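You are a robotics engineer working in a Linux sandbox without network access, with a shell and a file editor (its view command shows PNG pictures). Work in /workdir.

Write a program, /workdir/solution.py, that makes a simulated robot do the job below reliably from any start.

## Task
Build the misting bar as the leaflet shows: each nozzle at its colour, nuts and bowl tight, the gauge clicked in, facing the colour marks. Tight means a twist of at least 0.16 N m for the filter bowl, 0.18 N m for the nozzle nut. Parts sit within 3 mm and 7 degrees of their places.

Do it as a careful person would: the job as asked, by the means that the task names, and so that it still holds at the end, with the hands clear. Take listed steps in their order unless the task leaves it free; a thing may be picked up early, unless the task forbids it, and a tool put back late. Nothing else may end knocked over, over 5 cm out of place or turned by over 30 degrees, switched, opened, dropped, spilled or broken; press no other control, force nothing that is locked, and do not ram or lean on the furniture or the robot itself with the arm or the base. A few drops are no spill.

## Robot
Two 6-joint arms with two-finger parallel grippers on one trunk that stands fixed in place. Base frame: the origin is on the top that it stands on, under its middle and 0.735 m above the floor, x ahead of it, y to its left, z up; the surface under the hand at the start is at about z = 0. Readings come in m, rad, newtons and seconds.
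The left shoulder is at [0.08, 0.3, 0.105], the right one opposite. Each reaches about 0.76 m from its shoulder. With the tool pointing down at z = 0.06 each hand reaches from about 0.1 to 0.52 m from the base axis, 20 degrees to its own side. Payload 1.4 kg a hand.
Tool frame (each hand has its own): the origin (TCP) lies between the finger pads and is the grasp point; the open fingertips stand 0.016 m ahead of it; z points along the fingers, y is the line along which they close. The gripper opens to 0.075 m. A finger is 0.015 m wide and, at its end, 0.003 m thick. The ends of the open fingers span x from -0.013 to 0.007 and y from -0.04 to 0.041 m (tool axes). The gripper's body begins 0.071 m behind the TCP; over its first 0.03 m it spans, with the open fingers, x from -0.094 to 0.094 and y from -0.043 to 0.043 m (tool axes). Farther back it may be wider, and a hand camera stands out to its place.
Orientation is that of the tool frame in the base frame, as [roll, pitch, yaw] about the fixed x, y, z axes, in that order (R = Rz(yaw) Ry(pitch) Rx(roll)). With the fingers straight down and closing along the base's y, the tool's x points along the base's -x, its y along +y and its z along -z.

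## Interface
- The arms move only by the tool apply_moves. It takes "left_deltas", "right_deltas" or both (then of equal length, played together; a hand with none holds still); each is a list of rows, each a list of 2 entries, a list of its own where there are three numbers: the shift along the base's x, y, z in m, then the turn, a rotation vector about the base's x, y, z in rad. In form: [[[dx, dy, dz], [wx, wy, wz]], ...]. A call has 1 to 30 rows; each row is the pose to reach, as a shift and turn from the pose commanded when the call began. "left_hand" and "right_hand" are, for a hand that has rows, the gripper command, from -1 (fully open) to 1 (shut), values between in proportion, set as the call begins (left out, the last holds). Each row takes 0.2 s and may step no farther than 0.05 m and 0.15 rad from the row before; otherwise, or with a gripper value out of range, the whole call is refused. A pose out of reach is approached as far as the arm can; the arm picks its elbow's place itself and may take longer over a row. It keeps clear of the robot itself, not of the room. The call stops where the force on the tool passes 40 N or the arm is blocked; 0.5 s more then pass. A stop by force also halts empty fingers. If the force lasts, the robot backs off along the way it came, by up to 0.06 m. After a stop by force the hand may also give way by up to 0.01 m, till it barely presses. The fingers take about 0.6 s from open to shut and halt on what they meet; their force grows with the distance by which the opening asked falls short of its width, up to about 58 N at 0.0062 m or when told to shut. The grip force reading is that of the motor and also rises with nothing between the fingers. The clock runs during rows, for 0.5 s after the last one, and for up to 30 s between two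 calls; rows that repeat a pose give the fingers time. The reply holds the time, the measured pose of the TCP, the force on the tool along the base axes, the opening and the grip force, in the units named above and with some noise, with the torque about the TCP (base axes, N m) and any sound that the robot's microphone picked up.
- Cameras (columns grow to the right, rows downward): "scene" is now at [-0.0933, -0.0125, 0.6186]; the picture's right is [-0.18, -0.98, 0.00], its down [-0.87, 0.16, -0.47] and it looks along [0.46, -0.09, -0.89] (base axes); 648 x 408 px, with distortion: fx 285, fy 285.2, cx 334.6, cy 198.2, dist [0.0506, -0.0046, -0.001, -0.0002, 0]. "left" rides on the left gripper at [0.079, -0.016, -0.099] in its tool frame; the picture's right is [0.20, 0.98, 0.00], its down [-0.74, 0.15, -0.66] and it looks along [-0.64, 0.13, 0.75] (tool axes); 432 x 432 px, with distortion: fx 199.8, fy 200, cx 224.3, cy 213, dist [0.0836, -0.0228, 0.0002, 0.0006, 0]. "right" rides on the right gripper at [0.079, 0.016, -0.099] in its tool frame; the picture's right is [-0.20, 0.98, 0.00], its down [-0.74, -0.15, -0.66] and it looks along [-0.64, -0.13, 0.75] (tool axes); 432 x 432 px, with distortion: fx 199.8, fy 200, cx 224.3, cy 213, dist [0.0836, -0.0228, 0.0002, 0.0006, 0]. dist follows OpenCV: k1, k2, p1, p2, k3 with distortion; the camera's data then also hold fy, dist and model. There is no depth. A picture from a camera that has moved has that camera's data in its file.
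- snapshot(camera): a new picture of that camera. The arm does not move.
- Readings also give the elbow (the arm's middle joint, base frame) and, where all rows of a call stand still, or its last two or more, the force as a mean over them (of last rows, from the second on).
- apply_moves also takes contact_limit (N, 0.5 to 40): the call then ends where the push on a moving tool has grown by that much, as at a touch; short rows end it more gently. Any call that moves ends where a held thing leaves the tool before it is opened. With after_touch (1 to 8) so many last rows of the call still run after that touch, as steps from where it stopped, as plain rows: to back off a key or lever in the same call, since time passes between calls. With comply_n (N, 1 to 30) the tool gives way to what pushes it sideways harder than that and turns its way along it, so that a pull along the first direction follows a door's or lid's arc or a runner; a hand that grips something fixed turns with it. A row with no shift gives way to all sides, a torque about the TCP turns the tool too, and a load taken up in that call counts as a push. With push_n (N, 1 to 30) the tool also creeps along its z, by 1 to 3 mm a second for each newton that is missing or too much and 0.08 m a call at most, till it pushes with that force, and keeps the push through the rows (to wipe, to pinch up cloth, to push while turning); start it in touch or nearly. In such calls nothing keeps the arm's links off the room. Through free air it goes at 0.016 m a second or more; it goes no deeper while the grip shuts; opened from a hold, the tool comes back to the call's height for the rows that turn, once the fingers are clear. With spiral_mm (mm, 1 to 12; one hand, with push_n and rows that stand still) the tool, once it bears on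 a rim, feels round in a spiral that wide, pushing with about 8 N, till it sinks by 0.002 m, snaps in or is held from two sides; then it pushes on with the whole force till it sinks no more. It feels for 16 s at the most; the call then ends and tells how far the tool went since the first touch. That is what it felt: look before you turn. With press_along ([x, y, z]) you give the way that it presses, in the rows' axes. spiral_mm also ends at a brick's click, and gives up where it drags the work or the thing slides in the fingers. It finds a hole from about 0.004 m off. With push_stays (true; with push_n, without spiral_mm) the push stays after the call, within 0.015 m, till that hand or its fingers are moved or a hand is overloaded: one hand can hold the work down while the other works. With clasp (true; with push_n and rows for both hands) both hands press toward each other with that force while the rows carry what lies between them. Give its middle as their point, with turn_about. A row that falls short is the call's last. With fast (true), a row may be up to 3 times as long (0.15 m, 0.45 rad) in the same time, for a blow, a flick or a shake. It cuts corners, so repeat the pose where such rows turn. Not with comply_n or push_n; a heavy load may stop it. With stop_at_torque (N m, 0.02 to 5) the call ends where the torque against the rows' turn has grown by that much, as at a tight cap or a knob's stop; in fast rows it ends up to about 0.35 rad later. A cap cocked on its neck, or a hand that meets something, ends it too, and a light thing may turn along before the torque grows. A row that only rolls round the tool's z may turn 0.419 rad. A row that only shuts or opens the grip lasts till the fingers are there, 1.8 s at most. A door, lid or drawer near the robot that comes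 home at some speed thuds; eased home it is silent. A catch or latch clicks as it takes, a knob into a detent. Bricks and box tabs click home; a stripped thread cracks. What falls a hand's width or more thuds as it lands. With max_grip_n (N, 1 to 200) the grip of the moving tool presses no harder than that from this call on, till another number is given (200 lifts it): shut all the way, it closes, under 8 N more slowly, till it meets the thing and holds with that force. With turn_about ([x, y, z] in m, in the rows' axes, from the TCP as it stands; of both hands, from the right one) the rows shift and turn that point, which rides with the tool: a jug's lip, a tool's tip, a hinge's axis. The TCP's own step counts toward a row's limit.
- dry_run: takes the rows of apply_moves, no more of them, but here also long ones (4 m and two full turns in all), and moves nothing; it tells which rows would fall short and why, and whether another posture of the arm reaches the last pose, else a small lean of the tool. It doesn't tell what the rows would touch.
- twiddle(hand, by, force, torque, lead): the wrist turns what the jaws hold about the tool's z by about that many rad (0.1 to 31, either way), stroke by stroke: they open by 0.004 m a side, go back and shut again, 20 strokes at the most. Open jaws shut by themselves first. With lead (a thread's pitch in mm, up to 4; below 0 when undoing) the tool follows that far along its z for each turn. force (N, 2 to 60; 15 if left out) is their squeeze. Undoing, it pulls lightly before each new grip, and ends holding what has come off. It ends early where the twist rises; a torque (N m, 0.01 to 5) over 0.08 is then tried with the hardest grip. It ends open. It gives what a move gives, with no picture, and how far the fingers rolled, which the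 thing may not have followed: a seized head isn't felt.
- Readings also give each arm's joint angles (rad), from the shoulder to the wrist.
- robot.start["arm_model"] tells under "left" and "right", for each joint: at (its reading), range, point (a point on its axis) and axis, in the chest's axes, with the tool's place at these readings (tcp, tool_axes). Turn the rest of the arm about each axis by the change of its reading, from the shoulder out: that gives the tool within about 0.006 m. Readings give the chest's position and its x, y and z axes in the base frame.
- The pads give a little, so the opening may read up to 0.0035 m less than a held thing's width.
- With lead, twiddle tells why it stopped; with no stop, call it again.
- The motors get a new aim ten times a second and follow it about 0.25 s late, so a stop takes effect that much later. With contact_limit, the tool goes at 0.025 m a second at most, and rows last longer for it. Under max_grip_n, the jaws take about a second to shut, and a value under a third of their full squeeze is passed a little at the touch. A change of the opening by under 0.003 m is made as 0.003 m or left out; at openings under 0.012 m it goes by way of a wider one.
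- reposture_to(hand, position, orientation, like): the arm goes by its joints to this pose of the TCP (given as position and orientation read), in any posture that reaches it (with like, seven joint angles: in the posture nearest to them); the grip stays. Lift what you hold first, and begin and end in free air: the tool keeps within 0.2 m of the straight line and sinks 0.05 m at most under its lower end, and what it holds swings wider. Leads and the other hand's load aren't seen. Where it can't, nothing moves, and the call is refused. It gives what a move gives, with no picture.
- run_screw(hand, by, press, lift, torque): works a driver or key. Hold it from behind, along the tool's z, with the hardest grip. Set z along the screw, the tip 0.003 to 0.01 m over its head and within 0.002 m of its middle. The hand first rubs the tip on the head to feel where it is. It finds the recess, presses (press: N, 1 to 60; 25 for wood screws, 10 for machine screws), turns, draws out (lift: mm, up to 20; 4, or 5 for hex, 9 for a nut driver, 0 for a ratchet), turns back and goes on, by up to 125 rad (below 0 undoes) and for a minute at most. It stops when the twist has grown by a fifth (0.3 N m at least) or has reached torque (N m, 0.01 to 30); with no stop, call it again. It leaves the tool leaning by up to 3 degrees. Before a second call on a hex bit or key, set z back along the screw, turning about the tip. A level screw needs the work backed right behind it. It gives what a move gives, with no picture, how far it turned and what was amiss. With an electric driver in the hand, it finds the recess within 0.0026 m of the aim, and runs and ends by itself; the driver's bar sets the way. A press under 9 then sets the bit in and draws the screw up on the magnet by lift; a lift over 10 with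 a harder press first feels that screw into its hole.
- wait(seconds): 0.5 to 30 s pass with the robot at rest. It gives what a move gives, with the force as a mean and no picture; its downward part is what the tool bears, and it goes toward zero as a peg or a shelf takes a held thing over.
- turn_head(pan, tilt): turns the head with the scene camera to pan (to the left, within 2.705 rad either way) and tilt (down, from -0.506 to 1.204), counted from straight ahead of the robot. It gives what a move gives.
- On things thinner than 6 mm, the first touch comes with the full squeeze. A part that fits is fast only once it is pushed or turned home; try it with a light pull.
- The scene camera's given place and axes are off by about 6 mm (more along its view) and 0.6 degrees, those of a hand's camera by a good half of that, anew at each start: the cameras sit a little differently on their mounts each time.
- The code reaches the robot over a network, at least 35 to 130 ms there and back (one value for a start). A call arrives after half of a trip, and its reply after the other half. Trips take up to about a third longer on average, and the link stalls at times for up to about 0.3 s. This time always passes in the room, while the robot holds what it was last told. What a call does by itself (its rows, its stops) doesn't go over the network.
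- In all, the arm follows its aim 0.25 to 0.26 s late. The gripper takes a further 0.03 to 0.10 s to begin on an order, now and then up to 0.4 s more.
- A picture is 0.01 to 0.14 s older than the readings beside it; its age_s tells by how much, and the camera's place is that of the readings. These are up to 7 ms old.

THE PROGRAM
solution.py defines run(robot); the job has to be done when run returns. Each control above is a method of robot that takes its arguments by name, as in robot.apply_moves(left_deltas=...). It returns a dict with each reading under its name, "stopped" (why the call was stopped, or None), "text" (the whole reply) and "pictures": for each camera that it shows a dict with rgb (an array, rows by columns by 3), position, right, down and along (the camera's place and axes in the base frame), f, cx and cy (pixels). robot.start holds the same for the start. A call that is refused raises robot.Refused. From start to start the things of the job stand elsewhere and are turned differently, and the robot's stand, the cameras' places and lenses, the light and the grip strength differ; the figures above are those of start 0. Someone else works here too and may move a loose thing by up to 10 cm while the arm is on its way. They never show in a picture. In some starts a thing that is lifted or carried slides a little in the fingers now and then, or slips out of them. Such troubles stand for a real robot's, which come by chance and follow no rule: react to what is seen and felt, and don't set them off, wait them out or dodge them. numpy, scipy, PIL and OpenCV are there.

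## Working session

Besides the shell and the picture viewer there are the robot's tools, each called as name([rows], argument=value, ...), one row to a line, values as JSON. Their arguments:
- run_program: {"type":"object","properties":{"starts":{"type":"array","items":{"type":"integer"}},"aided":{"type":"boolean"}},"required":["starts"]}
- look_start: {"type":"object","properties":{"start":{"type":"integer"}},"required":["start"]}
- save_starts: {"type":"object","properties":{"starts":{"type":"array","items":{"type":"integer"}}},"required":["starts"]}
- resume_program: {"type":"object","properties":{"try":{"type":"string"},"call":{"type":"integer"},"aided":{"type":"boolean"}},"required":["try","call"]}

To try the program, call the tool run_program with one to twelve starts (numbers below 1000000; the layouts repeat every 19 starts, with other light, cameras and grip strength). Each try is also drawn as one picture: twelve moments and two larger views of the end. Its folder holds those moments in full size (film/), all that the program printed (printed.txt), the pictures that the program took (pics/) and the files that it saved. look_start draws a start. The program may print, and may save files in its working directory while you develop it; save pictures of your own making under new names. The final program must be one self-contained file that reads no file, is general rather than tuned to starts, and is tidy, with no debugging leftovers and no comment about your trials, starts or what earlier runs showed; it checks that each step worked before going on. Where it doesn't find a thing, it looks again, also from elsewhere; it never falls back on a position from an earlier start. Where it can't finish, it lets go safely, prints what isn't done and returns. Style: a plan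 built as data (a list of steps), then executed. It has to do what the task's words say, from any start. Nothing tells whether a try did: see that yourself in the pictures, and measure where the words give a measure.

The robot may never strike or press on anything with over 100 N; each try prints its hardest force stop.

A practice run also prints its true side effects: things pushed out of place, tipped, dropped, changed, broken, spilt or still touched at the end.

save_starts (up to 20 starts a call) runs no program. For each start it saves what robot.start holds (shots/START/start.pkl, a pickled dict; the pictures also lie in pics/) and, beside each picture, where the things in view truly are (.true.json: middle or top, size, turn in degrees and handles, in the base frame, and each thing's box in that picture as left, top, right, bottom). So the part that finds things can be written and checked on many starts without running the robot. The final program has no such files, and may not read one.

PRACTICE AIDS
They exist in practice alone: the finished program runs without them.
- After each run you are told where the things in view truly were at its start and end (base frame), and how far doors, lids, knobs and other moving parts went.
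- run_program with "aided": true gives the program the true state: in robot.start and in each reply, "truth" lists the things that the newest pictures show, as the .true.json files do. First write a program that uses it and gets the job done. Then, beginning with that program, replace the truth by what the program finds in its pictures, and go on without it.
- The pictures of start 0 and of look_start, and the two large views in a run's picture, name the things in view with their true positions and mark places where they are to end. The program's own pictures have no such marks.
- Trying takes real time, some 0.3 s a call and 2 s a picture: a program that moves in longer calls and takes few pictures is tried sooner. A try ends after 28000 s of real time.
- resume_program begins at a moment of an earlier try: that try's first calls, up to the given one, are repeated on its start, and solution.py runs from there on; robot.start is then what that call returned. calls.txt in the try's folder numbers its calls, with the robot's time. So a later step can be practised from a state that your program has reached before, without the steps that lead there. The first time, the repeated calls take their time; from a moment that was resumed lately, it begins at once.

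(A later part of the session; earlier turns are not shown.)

```bash
cd /workdir; grep -n -A22 "yellow nozzle on its" runs/017_start38/log.txt | cut -c1-190 | head -120
```

```text
83:[87 196s c44] ===== yellow nozzle on its strainer
84-[87 196s c49] --- leg right tilt -70 style 2 (1, -25) total 9.8 [ 0.5  -0.71  2.68  0.91  2.06  0.94] (array([251.3,   0.5,  18.8]), False)
85-[89 205s c50] cal right 0.83 296 [4.6] 11 0 
86-[89 205s c50] recheck 1.51 yellow nozzle [ 206.1 -284.9   17.5] tip 99 | err [ 0.1 -0.9  1.5] tilt 99 yaw -66.0 true [ 206. -284.   16.]
87-[91 208s c50] last 0.53 yellow nozzle [ 207.9 -285.8   16.9] tip 99 | err [ 1.9 -1.8  0.9] tilt 99 yaw -66.0 true [ 206. -284.   16.]
88-[92 211s c50]    trim [8.1 2. ] [3, 4] [ 0.6 -0.7] [ 0.6 -0.7]
89-[93 213s c50]     sink 5.0 -0.9 3.1
90-[93 213s c50] pick at [2.8 3.2 5. ] [-0.8  1.4 -0.6]
91-[93 213s c50] gripped 0.032 0.0117
92-[95 216s c50] !!! the fingers missed the yellow nozzle
93:[95 216s c50] ===== yellow nozzle on its strainer
94-[95 216s c55] --- leg right tilt -70 style 2 (1, -25) total 11.1 [ 0.56 -0.59  2.64  0.94  2.13  1.02] (array([251.3,   0.5,  18.8]), False)
95-[97 222s c55] cal right 0.84 267 [1.4] 12 1 
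96-[97 222s c55] recheck 1.38 yellow nozzle [ 206.4 -284.    17.2] tip 99 | err [ 0.4 -0.   1.2] tilt 99 yaw -66.0 true [ 206. -284.   16.]
97-[99 225s c56] last 0.53 yellow nozzle [ 208.5 -284.9   16.4] tip 99 | err [ 2.5 -1.9  0.4] tilt 99 yaw -67.0 true [ 206. -283.   16.]
98-[100 229s c56]    trim [10.6  3.7] [3, 4] [0.7 0.6] [0.7 0.6]
99-[101 230s c56]     sink 5.4 -0.9 6.4
100-[101 230s c56] pick at [2.9 2.  5.4] [-1.4  0.5  2. ]
101-[101 230s c56] gripped 0.032 0.0117
102-[103 233s c56] !!! the fingers missed the yellow nozzle
103:[103 233s c56] ===== yellow nozzle on its strainer
104-[103 233s c60] --- leg right tilt -70 style 2 (1, -25) total 12.6 [ 0.52 -0.69  2.67  0.92  2.09  1.  ] (array([251.3,   0.5,  18.8]), False)
105-[105 240s c61] cal right 0.87 268 [2.1] 13 1 
106-[105 240s c61] recheck 1.38 yellow nozzle [ 207.  -284.4   17.2] tip 99 | err [ 1.  -0.4  0.2] tilt 99 yaw -66.0 true [ 206. -284.   17.]
107-[107 243s c61] last 0.54 yellow nozzle [ 208.5 -284.6   16.7] tip 99 | err [ 2.5 -1.6  0.7] tilt 99 yaw -68.0 true [ 206. -283.   16.]
108-[108 246s c61]    trim [10.5  4. ] [3, 4] [0.6 0.5] [0.6 0.5]
109-[109 248s c61]     sink 6.1 -0.9 4.2
110-[109 248s c61] pick at [3.3 2.  6.1] [-0.3  0.9  0.3]
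111-[109 248s c61] gripped 0.032 0.0117
112-[111 251s c61] !!! the fingers missed the yellow nozzle
113:[111 251s c61] ===== yellow nozzle on its strainer
114-[111 251s c66] --- leg right tilt -70 style 2 (1, -25) total 14.1 [ 0.51 -0.69  2.67  0.92  2.09  1.  ] (array([251.3,   0.5,  18.8]), False)
115-[113 258s c67] cal right 0.83 283 [1.] 14 1 
116-[113 258s c67] recheck 1.46 yellow nozzle [ 206.3 -284.    17.1] tip 100 | err [ 0.3 -1.   1.1] tilt 99 yaw -68.0 true [ 206. -283.   16.]
117-[115 260s c67] last 0.54 yellow nozzle [ 208.  -284.3   17.1] tip 99 | err [ 2.  -1.3  1.1] tilt 99 yaw -68.0 true [ 206. -283.   16.]
118-[117 267s c67]    trim [10.1  3.6] [3, 4] [1.5 0.3] [2, 4] [ 0.4 -0.9]
119-[118 269s c67]     sink 6.9 -1.0 5.8
120-[118 269s c67] pick at [3.8 4.3 6.9] [-0.5  0.2  0.3]
121-[118 269s c67] gripped 0.032 0.0117
122-[120 272s c67] !!! the fingers missed the yellow nozzle
123:[120 272s c67] ===== yellow nozzle on its strainer
124-[120 272s c72] --- leg right tilt -70 style 2 (1, -25) total 15.5 [ 0.57 -0.57  2.63  0.95  2.14  1.06] (array([251.3,   0.5,  18.8]), False)
125-[122 278s c72] cal right 0.86 256 [1.2] 15 1 
126-[122 278s c72] recheck 1.34 yellow nozzle [ 206.6 -283.7   17.5] tip 99 | err [ 0.6 -0.7  1.5] tilt 99 yaw -68.0 true [ 206. -283.   16.]
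127-[124 281s c72] last 0.55 yellow nozzle [ 207.7 -284.4   16.8] tip 99 | err [ 1.7 -1.4  0.8] tilt 99 yaw -68.0 true [ 206. -283.   16.]
128-[125 284s c72]    trim [6.3 3.1] [3, 4] [0.5 0.3] [0.5 0.3]
129-[126 286s c72]     sink 4.9 -0.5 7.4
130-[126 286s c72] pick at [2.7 2.1 4.9] [-0.8  0.9  0.6]
131-[126 286s c72] gripped 0.032 0.0117
132-[128 289s c73] !!! the fingers missed the yellow nozzle
133:[128 289s c73] ===== yellow nozzle on its strainer
134-[128 289s c77] --- leg right tilt -65 style 2 (1, -25) total 16.2 [ 0.49 -0.99  2.77  0.91  2.06  0.95] (array([251.3,   0.5,  18.8]), False)
135-[130 296s c78] cal right 0.87 314 [6.1] 16 2 
136-[130 296s c78] recheck 1.46 yellow nozzle [ 205.5 -284.3   16.4] tip 100 | err [ 0.5 -1.3 -0.6] tilt 99 yaw -66.0 true [ 205. -283.   17.]
137-[132 299s c78] last 0.72 yellow nozzle [ 205.8 -284.1   15.8] tip 99 | err [ 0.8 -1.1 -1.2] tilt 99 yaw -66.0 true [ 205. -283.   17.]
138-[133 303s c78]    trim [8.7 4.8] [3, 5] [ 0.2 -0.4] [ 0.2 -0.4]
139-[134 304s c78]     sink 7.4 -1.0 -3.1
140-[135 305s c78]   <apply_moves>  right hand out of reach, approached as far as the arm can: row 3 (row 3: the arm would meet the robot's body; short by 0.003 m and 0.017 rad)
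141-[135 305s c78]     sink 4.0 -0.6 -5.1
142-[136 306s c78]   <apply_moves>  right hand out of reach, approached as far as the arm can: row 1 (row 1: the arm would meet the robot's body; short by 0.003 m and 0.035 rad)
143-[136 306s c78]     sink 4.0 0.1 -5.1
144-[137 307s c78]   <apply_moves>  right hand out of reach, approached as far as the arm can: row 2 (row 2: the arm would meet the robot's body; short by 0.005 m and 0.035 rad)
145-[137 307s c78]     sink 4.0 0.0 -5.1
146-[138 308s c78]   <apply_moves>  right hand out of reach, approached as far as the arm can: row 1 (row 1: the arm would meet the robot's body; short by 0.004 m and 0.035 rad)
147-[138 308s c78]     sink 4.0 0.0 -5.1
148-[139 309s c78]   <apply_moves>  right hand out of reach, approached as far as the arm can: row 1 (row 1: the arm would meet the robot's body; short by 0.003 m and 0.035 rad)
149-[139 309s c78]     sink 4.0 0.0 -5.1
150-[140 310s c78]   <apply_moves>  right hand out of reach, approached as far as the arm can: row 1 (row 1: the arm would meet the robot's body; short by 0.004 m and 0.035 rad)
151-[140 310s c78]     sink 4.0 0.1 -5.1
152-[141 311s c78]   <apply_moves>  right hand out of reach, approached as far as the arm can: row 1 (row 1: the arm would meet the robot's body; short by 0.004 m and 0.035 rad)
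153-[141 311s c78]     sink 4.0 0.0 -5.1
154-[142 312s c78]   <apply_moves>  right hand out of reach, approached as far as the arm can: row 1 (row 1: the arm would meet the robot's body; short by 0.003 m and 0.035 rad)
155-[142 312s c78]     sink 4.0 0.0 -5.1
--
180:[170 363s c83] ===== yellow nozzle on its strainer
181-[170 363s c84] --- leg right tilt 60 style 2 (0, 0) total 4.4 [ 1.53  0.38  2.05  0.73  2.28 -1.45] (array([244.1, 203.9,  26. ]), True)
182-[173 377s c85] cal right 0.86 378 [5.1] 17 3 
183-[173 377s c85] recheck 1.82 yellow nozzle [233.3  -6.1  16.4] tip 98 | err [ 0.3  0.9 -0.6] tilt 99 yaw 68.0 true [233.  -7.  17.]
184-[175 379s c85] last 0.97 yellow nozzle [234.   -6.   16.1] tip 99 | err [ 1.   1.  -0.9] tilt 99 yaw 68.0 true [233.  -7.  17.]
185-[176 382s c85]    trim [2.5 2.4] [3, 4] [ 0.4 -0.5] [ 0.4 -0.5]
186-[177 384s c85]     sink 6.5 -0.6 -0.1
187-[178 385s c85]     sink 5.6 1.9 3.0
188-[178 385s c85] pick at [0.9 1.4 5.6] [-0.3 -0.6  0.7]
189-[178 385s c85] gripped 0.0238 0.0117
190-[180 388s c85] !!! the fingers missed the yellow nozzle
191:[181 390s c85] ===== yellow nozzle on its strainer
192-[181 390s c86] --- leg left tilt -65 style 2 (0, 0) total 6.5 [1.2  0.15 2.11 0.54 2.03 0.96] (array([244.1, 203.9,  26. ]), True)
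193-[184 402s c87] cal left 0.75 525 [4.1] 15 0 
194-[184 402s c87] recheck 1.62 yellow nozzle [235.4  -7.9  17.5] tip 99 | err [ 2.4 -0.9  0.5] tilt 99 yaw 68.0 true [233.  -7.  17.]
195-[186 405s c87] last 0.78 yellow nozzle [236.1  -8.   17.4] tip 99 | err [ 3.1 -1.   0.4] tilt 99 yaw 68.0 true [233.  -7.  17.]
196-[187 408s c87]    trim [ 2.6 -2.4] [3, 4] [0.2 0.7] [0.2 0.7]
197-[188 410s c87]     sink 8.0 0.0 0.3
198-[189 411s c87]     sink 2.5 0.4 0.4
199-[190 412s c88]     sink 2.1 -0.4 2.4
200-[190 412s c88] pick at [-0.1 -1.   2.1] [ 0.8 -0.9 -0.3]
201-[191 414s c88] gripped 0.0164 0.0117
202-[193 417s c88] !!! the fingers missed the yellow nozzle
203:[193 417s c88] ===== yellow nozzle on its strainer
204-[193 417s c89] --- leg left tilt 60 style 2 (0, 0) total 5.9 [ 1.45  0.21  2.32  0.39  2.17 -1.92] (array([244.1, 203.9,  26. ]), True)
205-[195 425s c89] cal left 0.91 441 [4.8] 16 1 
206-[195 425s c89] recheck 1.82 yellow nozzle [232.6  -9.3  16.8] tip 98 | err [-0.4 -0.3  0.8] tilt 99 yaw 69.0 true [233.  -9.  16.]
207-[197 427s c89] last 0.97 yellow nozzle [232.7  -8.7  16.8] tip 98 | err [-0.3  0.3  0.8] tilt 99 yaw 69.0 true [233.  -9.  16.]
208-[198 430s c89]    trim [ 0.8 -1.1] [3, 4] [ 0.2 -0.8] [ 0.2 -0.8]
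209-[199 432s c89]     sink 9.2 -0.4 1.7
210-[200 433s c89]     sink 4.4 0.0 2.6
211-[200 433s c89] pick at [-0.1 -0.1  4.4] [ 1.2 -0.1 -0.1]
212-[201 435s c89] gripped 0.0108 0.0117
213-[203 436s c90] held 0.98 [ 0.5  0.3 -0.9] [-0.2  0.4 -0. ] yellow nozzle [232.5  -9.4  45.6] tip 99 | err [-0.5 -0.4  0.6] tilt 99 yaw 69.0 true [233.  -9.  45.]
214-[205 442s c90] held 0.94 [ 0.1 -0.  -0.1] [0.  0.8 0.1] yellow nozzle [250.7 200.1  56.6] tip 21 | err [ 0.7 -0.9  0.6] tilt 21 yaw -139.0 true [250. 201.  56.]
215-[205 442s c90]    sight 0.72 482 [-0.2 -0.2 -0.3] [-0.06  0.08 -0.1 ]
216-[205 442s c90]   over [ 1.7  0.9 -0. ] turn 1.3 lean 20 tool 41
217-[208 444s c90] held 0.80 [-0.2  0.   0.2] [-0.  -0.4  0. ] yellow nozzle [248.2 200.   47.6] tip 21 | err [ 1.2 -1.   0.6] tilt 20 yaw -140.0 true [247. 201.  47.]
218-[208 444s c90]    sight 0.71 474 [ 0.1 -0.7 -0. ] [-0.16 -0.   -0.23]
219-[208 444s c90]   line up [-1.7 -1. ] 3.5 tip 20.7
220-[209 448s c90]    trim [-1.7 -1. ] [4, 5] [ 0.6 -0.3] [ 0.6 -0.3]
221-[210 448s c90] held 0.86 [-0.  0.  0.] [ 0.  -0.1 -0.1] yellow nozzle [246.8 199.4  47.8] tip 20 | err [ 0.8 -1.6  0.8] tilt 20 yaw -139.0 true [246. 201.  47.]
222-[210 448s c91]    sight 0.71 443 [-0.4 -0.7 -0.2] [-0.11  0.05 -0.22]
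223-[210 448s c91]   line up [-0.3 -0.3] 3.8 tip 20.2
224-[210 448s c91]   tap 0
225-[211 450s c91]     sink 4.7 -0.1 0.1
```

```bash
cd /workdir; cat dev/tl.py; sed -n '225,275p' runs/017_start38/log.txt | cut -c1-170; echo; grep -n -A16 "===== green nozzle on its" runs/017_start40/log.txt | grep -v "cal \|held\|sight" | cut -c1-170 | head -80
```

```text
# contact sheet of tiles: tl.py RUN [pattern] [first] [count] [cols]
import sys,glob,cv2,numpy as np,re
a=sys.argv[1:]+[None]*5
F=[f for r in a[0].split(',') for f in sorted(glob.glob(f'/workdir/runs/*{r}/tiles/*.jpg')) if re.search(a[1] or '',f.split('/')[-1])]
n0=int(a[2] or 0); print(len(F)); F=F[n0:][:int(a[3] or 24)]; c=int(a[4] or 6)
T=[cv2.imread(f) for f in F]; T+=[T[0]*0]*(-len(T)%c)
cv2.imwrite('/workdir/pics/v.png',np.vstack([np.hstack(T[i:i+c]) for i in range(0,len(T),c)]))
[211 450s c91]     sink 4.7 -0.1 0.1
[212 451s c91]     sink 4.6 2.9 3.4
[212 451s c91]   sunk 0.1 [ 0.2  0.3 -0.1] bearing 3.4 False
[213 451s c91]    doubt hold 0.74 0.1
[213 451s c92] held 0.74 [ 0.1 -0.1 -0.1] [ 0.1  0.4 -0.1] yellow nozzle [245.7 199.8  43.6] tip 21 | err [ 0.7 -1.2  0.6] tilt 20 yaw -140.0 true [245. 201.  43.]
[213 451s c92]    sight 0.70 424 [-0.2 -0.1  0.2] [-0.17  0.01 -0.2 ]
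[215 456s c93] --- leg right tilt 25 style 3 (0, 0) total 0.5 [ 1.25  0.84  0.89  0.9   1.58 -0.07] goal
[218 466s c93] cal right 0.73 306 [3.5] 18 4 
[218 466s c93] recheck 1.06 yellow nozzle [244.7 206.5  41.7] tip 0 | err [0.7 0.5 0.7] tilt 0 yaw -131.0 true [244. 206.  41.]
[220 469s c94] last 0.47 yellow nozzle [245.2 206.9  41.9] tip 0 | err [1.2 0.9 0.9] tilt 0 yaw -131.0 true [244. 206.  41.]
[221 472s c94]    trim [0.5 2.4] [3, 5] [0.1 0.8] [0.1 0.8]
[222 474s c94]     sink 9.3 -0.8 1.0
[223 475s c94]     sink 1.2 -0.9 0.2
[224 476s c94]     sink 1.0 -0.1 0.5
[225 477s c94]     sink -0.0 -0.1 0.6
[225 477s c94] pick at [-0.6 -1.6 -0. ] [-0.6  0.1 -0.3]
[226 478s c94] gripped 0.011 0.0117
[228 480s c94]    doubt hold 0.75 0.9
[228 480s c95] held 0.75 [-0.9 -0.1  0. ] [-0.  -0.3  0. ] yellow nozzle [244.2 206.4  76.6] tip 1 | err [1.2 1.4 0.6] tilt 1 yaw -131.0 true [243. 205.  76.]
[230 485s c95] held 0.79 [ 0.  -0.1  0. ] [-0.   0.3  0. ] yellow nozzle [376.9 -63.3 111.9] tip 2 | err [ 1.9  1.7 -1.1] tilt 3 yaw -134.0 true [375. -65. 113.]
[230 485s c95]    sight 0.71 692 [-0.   0.3 -0.1] [0.15 0.08 0.01]
[230 485s c95]    there -0.32 strainer
[230 485s c95] GONE -0.32 strainer [376.3 -64.   73.3] tip 0 | err [ 2.3  0.  -0.7] tilt 0 yaw -130.0 true [374. -64.  74.]
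[230 485s c95] !!! the strainer has left its place
[232 490s c96] held 0.83 [ 0. -0.  0.] [ 0.1 -0.2 -0. ] yellow nozzle [231.8   4.4  47.9] tip 55 | err [1.8 0.4 0.9] tilt 56 yaw -108.0 true [230.   4.  47.]
[235 494s c96]     sink 6.3 -0.8 1.8
[235 494s c96] put down 1.3 tip 57
[237 497s c96] ===== strainer in the yellow port
[239 502s c97]    sight 0.59 290 [-0.2  0.2 -0.7] [ 0.01  0.03 -0.01]
[239 502s c97] inspect 1 1.15 [-0.5  0.5 -0.4] True strainer [375.5 -63.5  72.9] tip 0 | err [ 1.5  0.5 -1.1] tilt 0 yaw -130.0 true [374. -64.  74.]
[239 502s c97] ===== yellow nozzle on its strainer
[239 502s c100] --- leg right tilt 100 style 2 (0, 0) total 6.9 [ 1.2   0.41  1.7   0.95  1.59 -0.91] (array([243.9, -32.6,  18.8]), False)
[241 510s c100] cal right 0.80 354 [3.6] 19 3 
[241 510s c100] recheck 1.76 yellow nozzle [230.3  11.4  16.8] tip 98 | err [ 0.3  1.4 -0.2] tilt 99 yaw -151.0 true [230.  10.  17.]
[241 510s c100] !!! has moved
[241 510s c102] --- leg left tilt -65 style 2 (0, 0) total 4.4 [ 1.07 -0.03  2.32  0.29  1.68  0.27] (array([244.1, 203.9,  26. ]), True)
[244 523s c102] cal left 0.76 444 [2.4] 17 2 
[244 523s c102] recheck 1.80 yellow nozzle [231.7   8.5  17.3] tip 100 | err [ 1.7 -1.5  0.3] tilt 99 yaw -151.0 true [230.  10.  17.]
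[246 525s c102] last 0.76 yellow nozzle [231.8   8.5  18. ] tip 100 | err [ 1.8 -1.5  1. ] tilt 99 yaw -151.0 true [230.  10.  17.]
[248 532s c102]    trim [ 1.6 -2.6] [3, 5] [ 0.9 -1. ] [3, 5] [ 0.  -0.1]
[249 533s c102]     sink 5.8 0.2 0.3
[250 534s c103]     sink 1.5 -0.1 1.5
[251 536s c103]     sink 1.4 -0.1 2.6
[251 536s c103] pick at [ 0.2 -0.3  1.4] [ 0.4 -0.  -0. ]
[252 537s c103] gripped 0.0166 0.0117
[254 540s c103] !!! the fingers missed the yellow nozzle
[254 540s c103] ===== clearing the hands
[255 545s c103] ===== clearing the hands
[255 545s c103] undone ['yellow nozzle on its strainer', 'nut screwed over the yellow nozzle', 'gauge clicked in, facing the marks', 'screen in the filter head', 'bowl sc

88:[106 260s c54] ===== green nozzle on its strainer
89-[106 260s c59] --- leg right tilt 120 style 2 (0, 0) total 7.3 [-1.01 -0.24  2.42  0.62  1.75  0.61] (array([170.8,  -4.9,  18.8]), False)
91-[108 271s c59] recheck 1.42 green nozzle [ 188.1 -495.1   17.1] tip 100 | err [ 1.1 -1.1  1.1] tilt 100 yaw 144.0 true [ 187. -494.   16.]
92-[110 274s c59] last 0.61 green nozzle [ 187.8 -494.9   17.2] tip 99 | err [ 0.8 -0.9  1.2] tilt 100 yaw 144.0 true [ 187. -494.   16.]
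93-[111 277s c59]    trim [ 2.4 -1.6] [3, 4] [-0.4 -0.2] [-0.4 -0.2]
94-[112 279s c59]     sink 5.3 -0.3 0.4
95-[113 280s c59]     sink 0.3 -0.3 1.3
96-[113 280s c59] pick at [0.3 0.5 0.3] [ 2.5  1.  -1.4]
97-[114 282s c59] gripped 0.0109 0.0117
99-[119 293s c60]    doubt hold 0.72 0.4
101-[122 298s c62]     sink 7.2 0.0 1.3
102-[122 298s c62] put down 2.2 tip 99
103-[124 301s c63] --- leg left tilt -65 style 2 (0, 0) total 4.4 [ 1.29 -0.17  2.46  0.24  1.69  0.24] (array([194.4, 151.2,  26. ]), True)
--
114:[136 326s c65] ===== green nozzle on its strainer
115-[136 326s c66] --- leg left tilt -65 style 2 (0, 0) total 5.8 [ 1.29 -0.16  2.44  0.24  1.7   0.25] (array([194.4, 151.2,  26. ]), True)
117-[138 329s c67] recheck 1.72 green nozzle [165.8  11.2  17. ] tip 99 | err [ 1.8 -0.8 -0. ] tilt 99 yaw 1.0 true [164.  12.  17.]
118-[140 332s c68] last 0.82 green nozzle [167.1   8.6  16.5] tip 99 | err [ 3.1 -3.4 -0.5] tilt 99 yaw 1.0 true [164.  12.  17.]
119-[141 336s c68]    trim [ 1.7 -6. ] [3] [ 0.3 -0.9] [ 0.3 -0.9]
120-[142 337s c68]     sink 7.9 -0.3 0.4
121-[143 339s c68]     sink 2.1 0.2 0.4
122-[144 340s c68]     sink 2.0 -0.2 2.5
123-[144 340s c68] pick at [-0.1  0.3  2. ] [1.2 0.5 0.1]
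124-[145 341s c68] gripped 0.0167 0.0117
125-[147 344s c68] !!! the fingers missed the green nozzle
126:[147 344s c68] ===== green nozzle on its strainer
127-[147 344s c71] --- leg right tilt 100 style 2 (0, 0) total 6.6 [ 1.36  0.36  1.78  0.94  1.54 -0.68] (array([170.8,  -4.9,  18.8]), False)
129-[150 358s c72] recheck 1.77 green nozzle [164.3  13.5  17.9] tip 98 | err [0.3 1.5 0.9] tilt 99 yaw -2.0 true [164.  12.  17.]
130-[150 358s c72] found 0.79 strainer [132.6  51.5   9.9] tip 39 | err [ 1.6 -1.5  2.9] tilt 75 yaw -3.0 true [131.  53.   7.]
131-[152 362s c74] last 0.83 green nozzle [164.4  13.5  18.3] tip 98 | err [0.4 1.5 1.3] tilt 99 yaw -2.0 true [164.  12.  17.]
132-[153 365s c74]    trim [3.1 3.7] [3, 4] [-0.2 -1.1] [-0.2 -1.1]
133-[154 367s c74]     sink -0.3 -0.8 -1.3
134-[154 367s c74] pick at [ 0.2  0.5 -0.3] [-1.1 -0.   1.2]
135-[155 368s c74] gripped 0.0109 0.0117
138-[162 375s c74]     sink 7.1 0.3 2.0
139-[162 375s c74] put down 2.1 tip 99
140-[164 378s c76] --- leg left tilt -65 style 2 (0, 0) total 4.4 [ 1.29 -0.17  2.45  0.24  1.69  0.24] (array([194.4, 151.2,  26. ]), True)
142-[167 390s c76] recheck 1.79 green nozzle [164.4  10.2  16.7] tip 99 | err [0.4 0.2 0.7] tilt 99 yaw 2.0 true [164.  10.  16.]
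--
151:[176 404s c77] ===== green nozzle on its strainer
152-[176 404s c78] --- leg left tilt -65 style 2 (0, 0) total 5.8 [ 1.29 -0.15  2.43  0.26  1.69  0.24] (array([194.4, 151.2,  26. ]), True)
154-[178 407s c79] recheck 1.74 green nozzle [165.1   9.2  16.4] tip 99 | err [ 2.1 -0.8  0.4] tilt 99 yaw 1.0 true [163.  10.  16.]
155-[180 410s c80] last 0.88 green nozzle [166.1   7.4  16. ] tip 99 | err [ 3.1 -2.6  0. ] tilt 99 yaw 1.0 true [163.  10.  16.]
156-[181 413s c80]    trim [ 1.5 -6.1] [3, 5] [0.  0.1] [0.  0.1]
157-[182 415s c80]     sink 6.6 -0.4 -0.6
158-[183 416s c80]     sink 2.7 0.1 1.3
159-[184 417s c80]     sink 2.4 -0.1 3.5
160-[184 417s c80] pick at [ 0.2 -0.8  2.4] [0.5 0.3 0.3]
161-[185 419s c80] gripped 0.0167 0.0117
162-[187 422s c80] !!! the fingers missed the green nozzle
163:[187 422s c80] ===== green nozzle on its strainer
164-[187 422s c83] --- leg right tilt 100 style 2 (0, 0) total 6.7 [ 1.37  0.35  1.79  0.93  1.54 -0.7 ] (array([170.8,  -4.9,  18.8]), False)
166-[190 435s c83] recheck 1.76 green nozzle [163.3  11.2  18.2] tip 98 | err [0.3 1.2 1.2] tilt 99 yaw 2.0 true [163.  10.  17.]
167-[190 435s c84] found 0.75 strainer [133.7  52.1   9.9] tip 39 | err [ 2.7 -0.9  2.9] tilt 75 yaw -3.0 true [131.  53.   7.]
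168-[192 439s c85] last 0.82 green nozzle [162.4  11.5  18.1] tip 98 | err [-0.6  1.5  1.1] tilt 99 yaw 2.0 true [163.  10.  17.]
169-[193 442s c85]    trim [2.9 3.7] [3, 4] [-0.5 -0.3] [-0.5 -0.3]
170-[194 444s c85]     sink 4.1 -0.5 -0.1
171-[195 445s c85]     sink -0.2 0.1 -0.3
172-[195 445s c85] pick at [ 0.8 -0.2 -0.2] [-0.9  0.1 -0.4]
173-[196 446s c85] gripped 0.0109 0.0117
176-[203 453s c86]     sink 6.7 0.5 0.8
177-[204 455s c86]     sink 6.7 -0.4 4.1
178-[204 455s c86] put down 1.7 tip 100
179-[206 458s c87] --- leg left tilt -65 style 2 (0, 0) total 4.4 [ 1.29 -0.16  2.45  0.24  1.69  0.24] (array([194.4, 151.2,  26. ]), True)
--
191:[219 485s c89] ===== green nozzle on its strainer
192-[219 485s c91] --- leg left tilt -65 style 2 (0, 0) total 5.7 [ 1.29 -0.15  2.44  0.24  1.69  0.23] (array([194.4, 151.2,  26. ]), True)
194-[221 488s c91] recheck 1.77 green nozzle [164.4   7.9  16.7] tip 99 | err [ 1.4 -1.1  0.7] tilt 99 yaw -1.0 true [163.   9.  16.]
195-[223 491s c92] last 0.82 green nozzle [165.3   6.5  16.7] tip 99 | err [ 2.3 -2.5  0.7] tilt 99 yaw -1.0 true [163.   9.  16.]
196-[225 498s c92]    trim [ 1.7 -4.1] [3, 5] [0.3 1.1] [3, 5] [0.1 0. ]
197-[226 499s c92]     sink 6.0 -0.3 -0.2
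198-[227 500s c92]     sink 2.2 -0.3 2.0
199-[228 501s c92]     sink 2.0 0.0 3.8
200-[228 501s c92] pick at [ 0.  -0.4  2. ] [ 0.8 -0.5 -1.8]
201-[229 503s c92] gripped 0.0167 0.0117
202-[231 506s c92] !!! the fingers missed the green nozzle
203:[231 506s c92] ===== green nozzle on its strainer
204-[231 506s c96] --- leg right tilt 100 style 2 (0, 0) total 6.6 [ 1.36  0.34  1.8   0.92  1.53 -0.68] (array([170.8,  -4.9,  18.8]), False)
206-[234 519s c96] recheck 1.79 green nozzle [163.    9.7  17.8] tip 98 | err [-0.   0.7  1.8] tilt 99 yaw -1.0 true [163.   9.  16.]
207-[234 519s c97] found 0.84 strainer [132.4  44.8   7.4] tip 76 | err [ 1.4 -8.2  0.4] tilt 75 yaw -4.0 true [131.  53.   7.]
```

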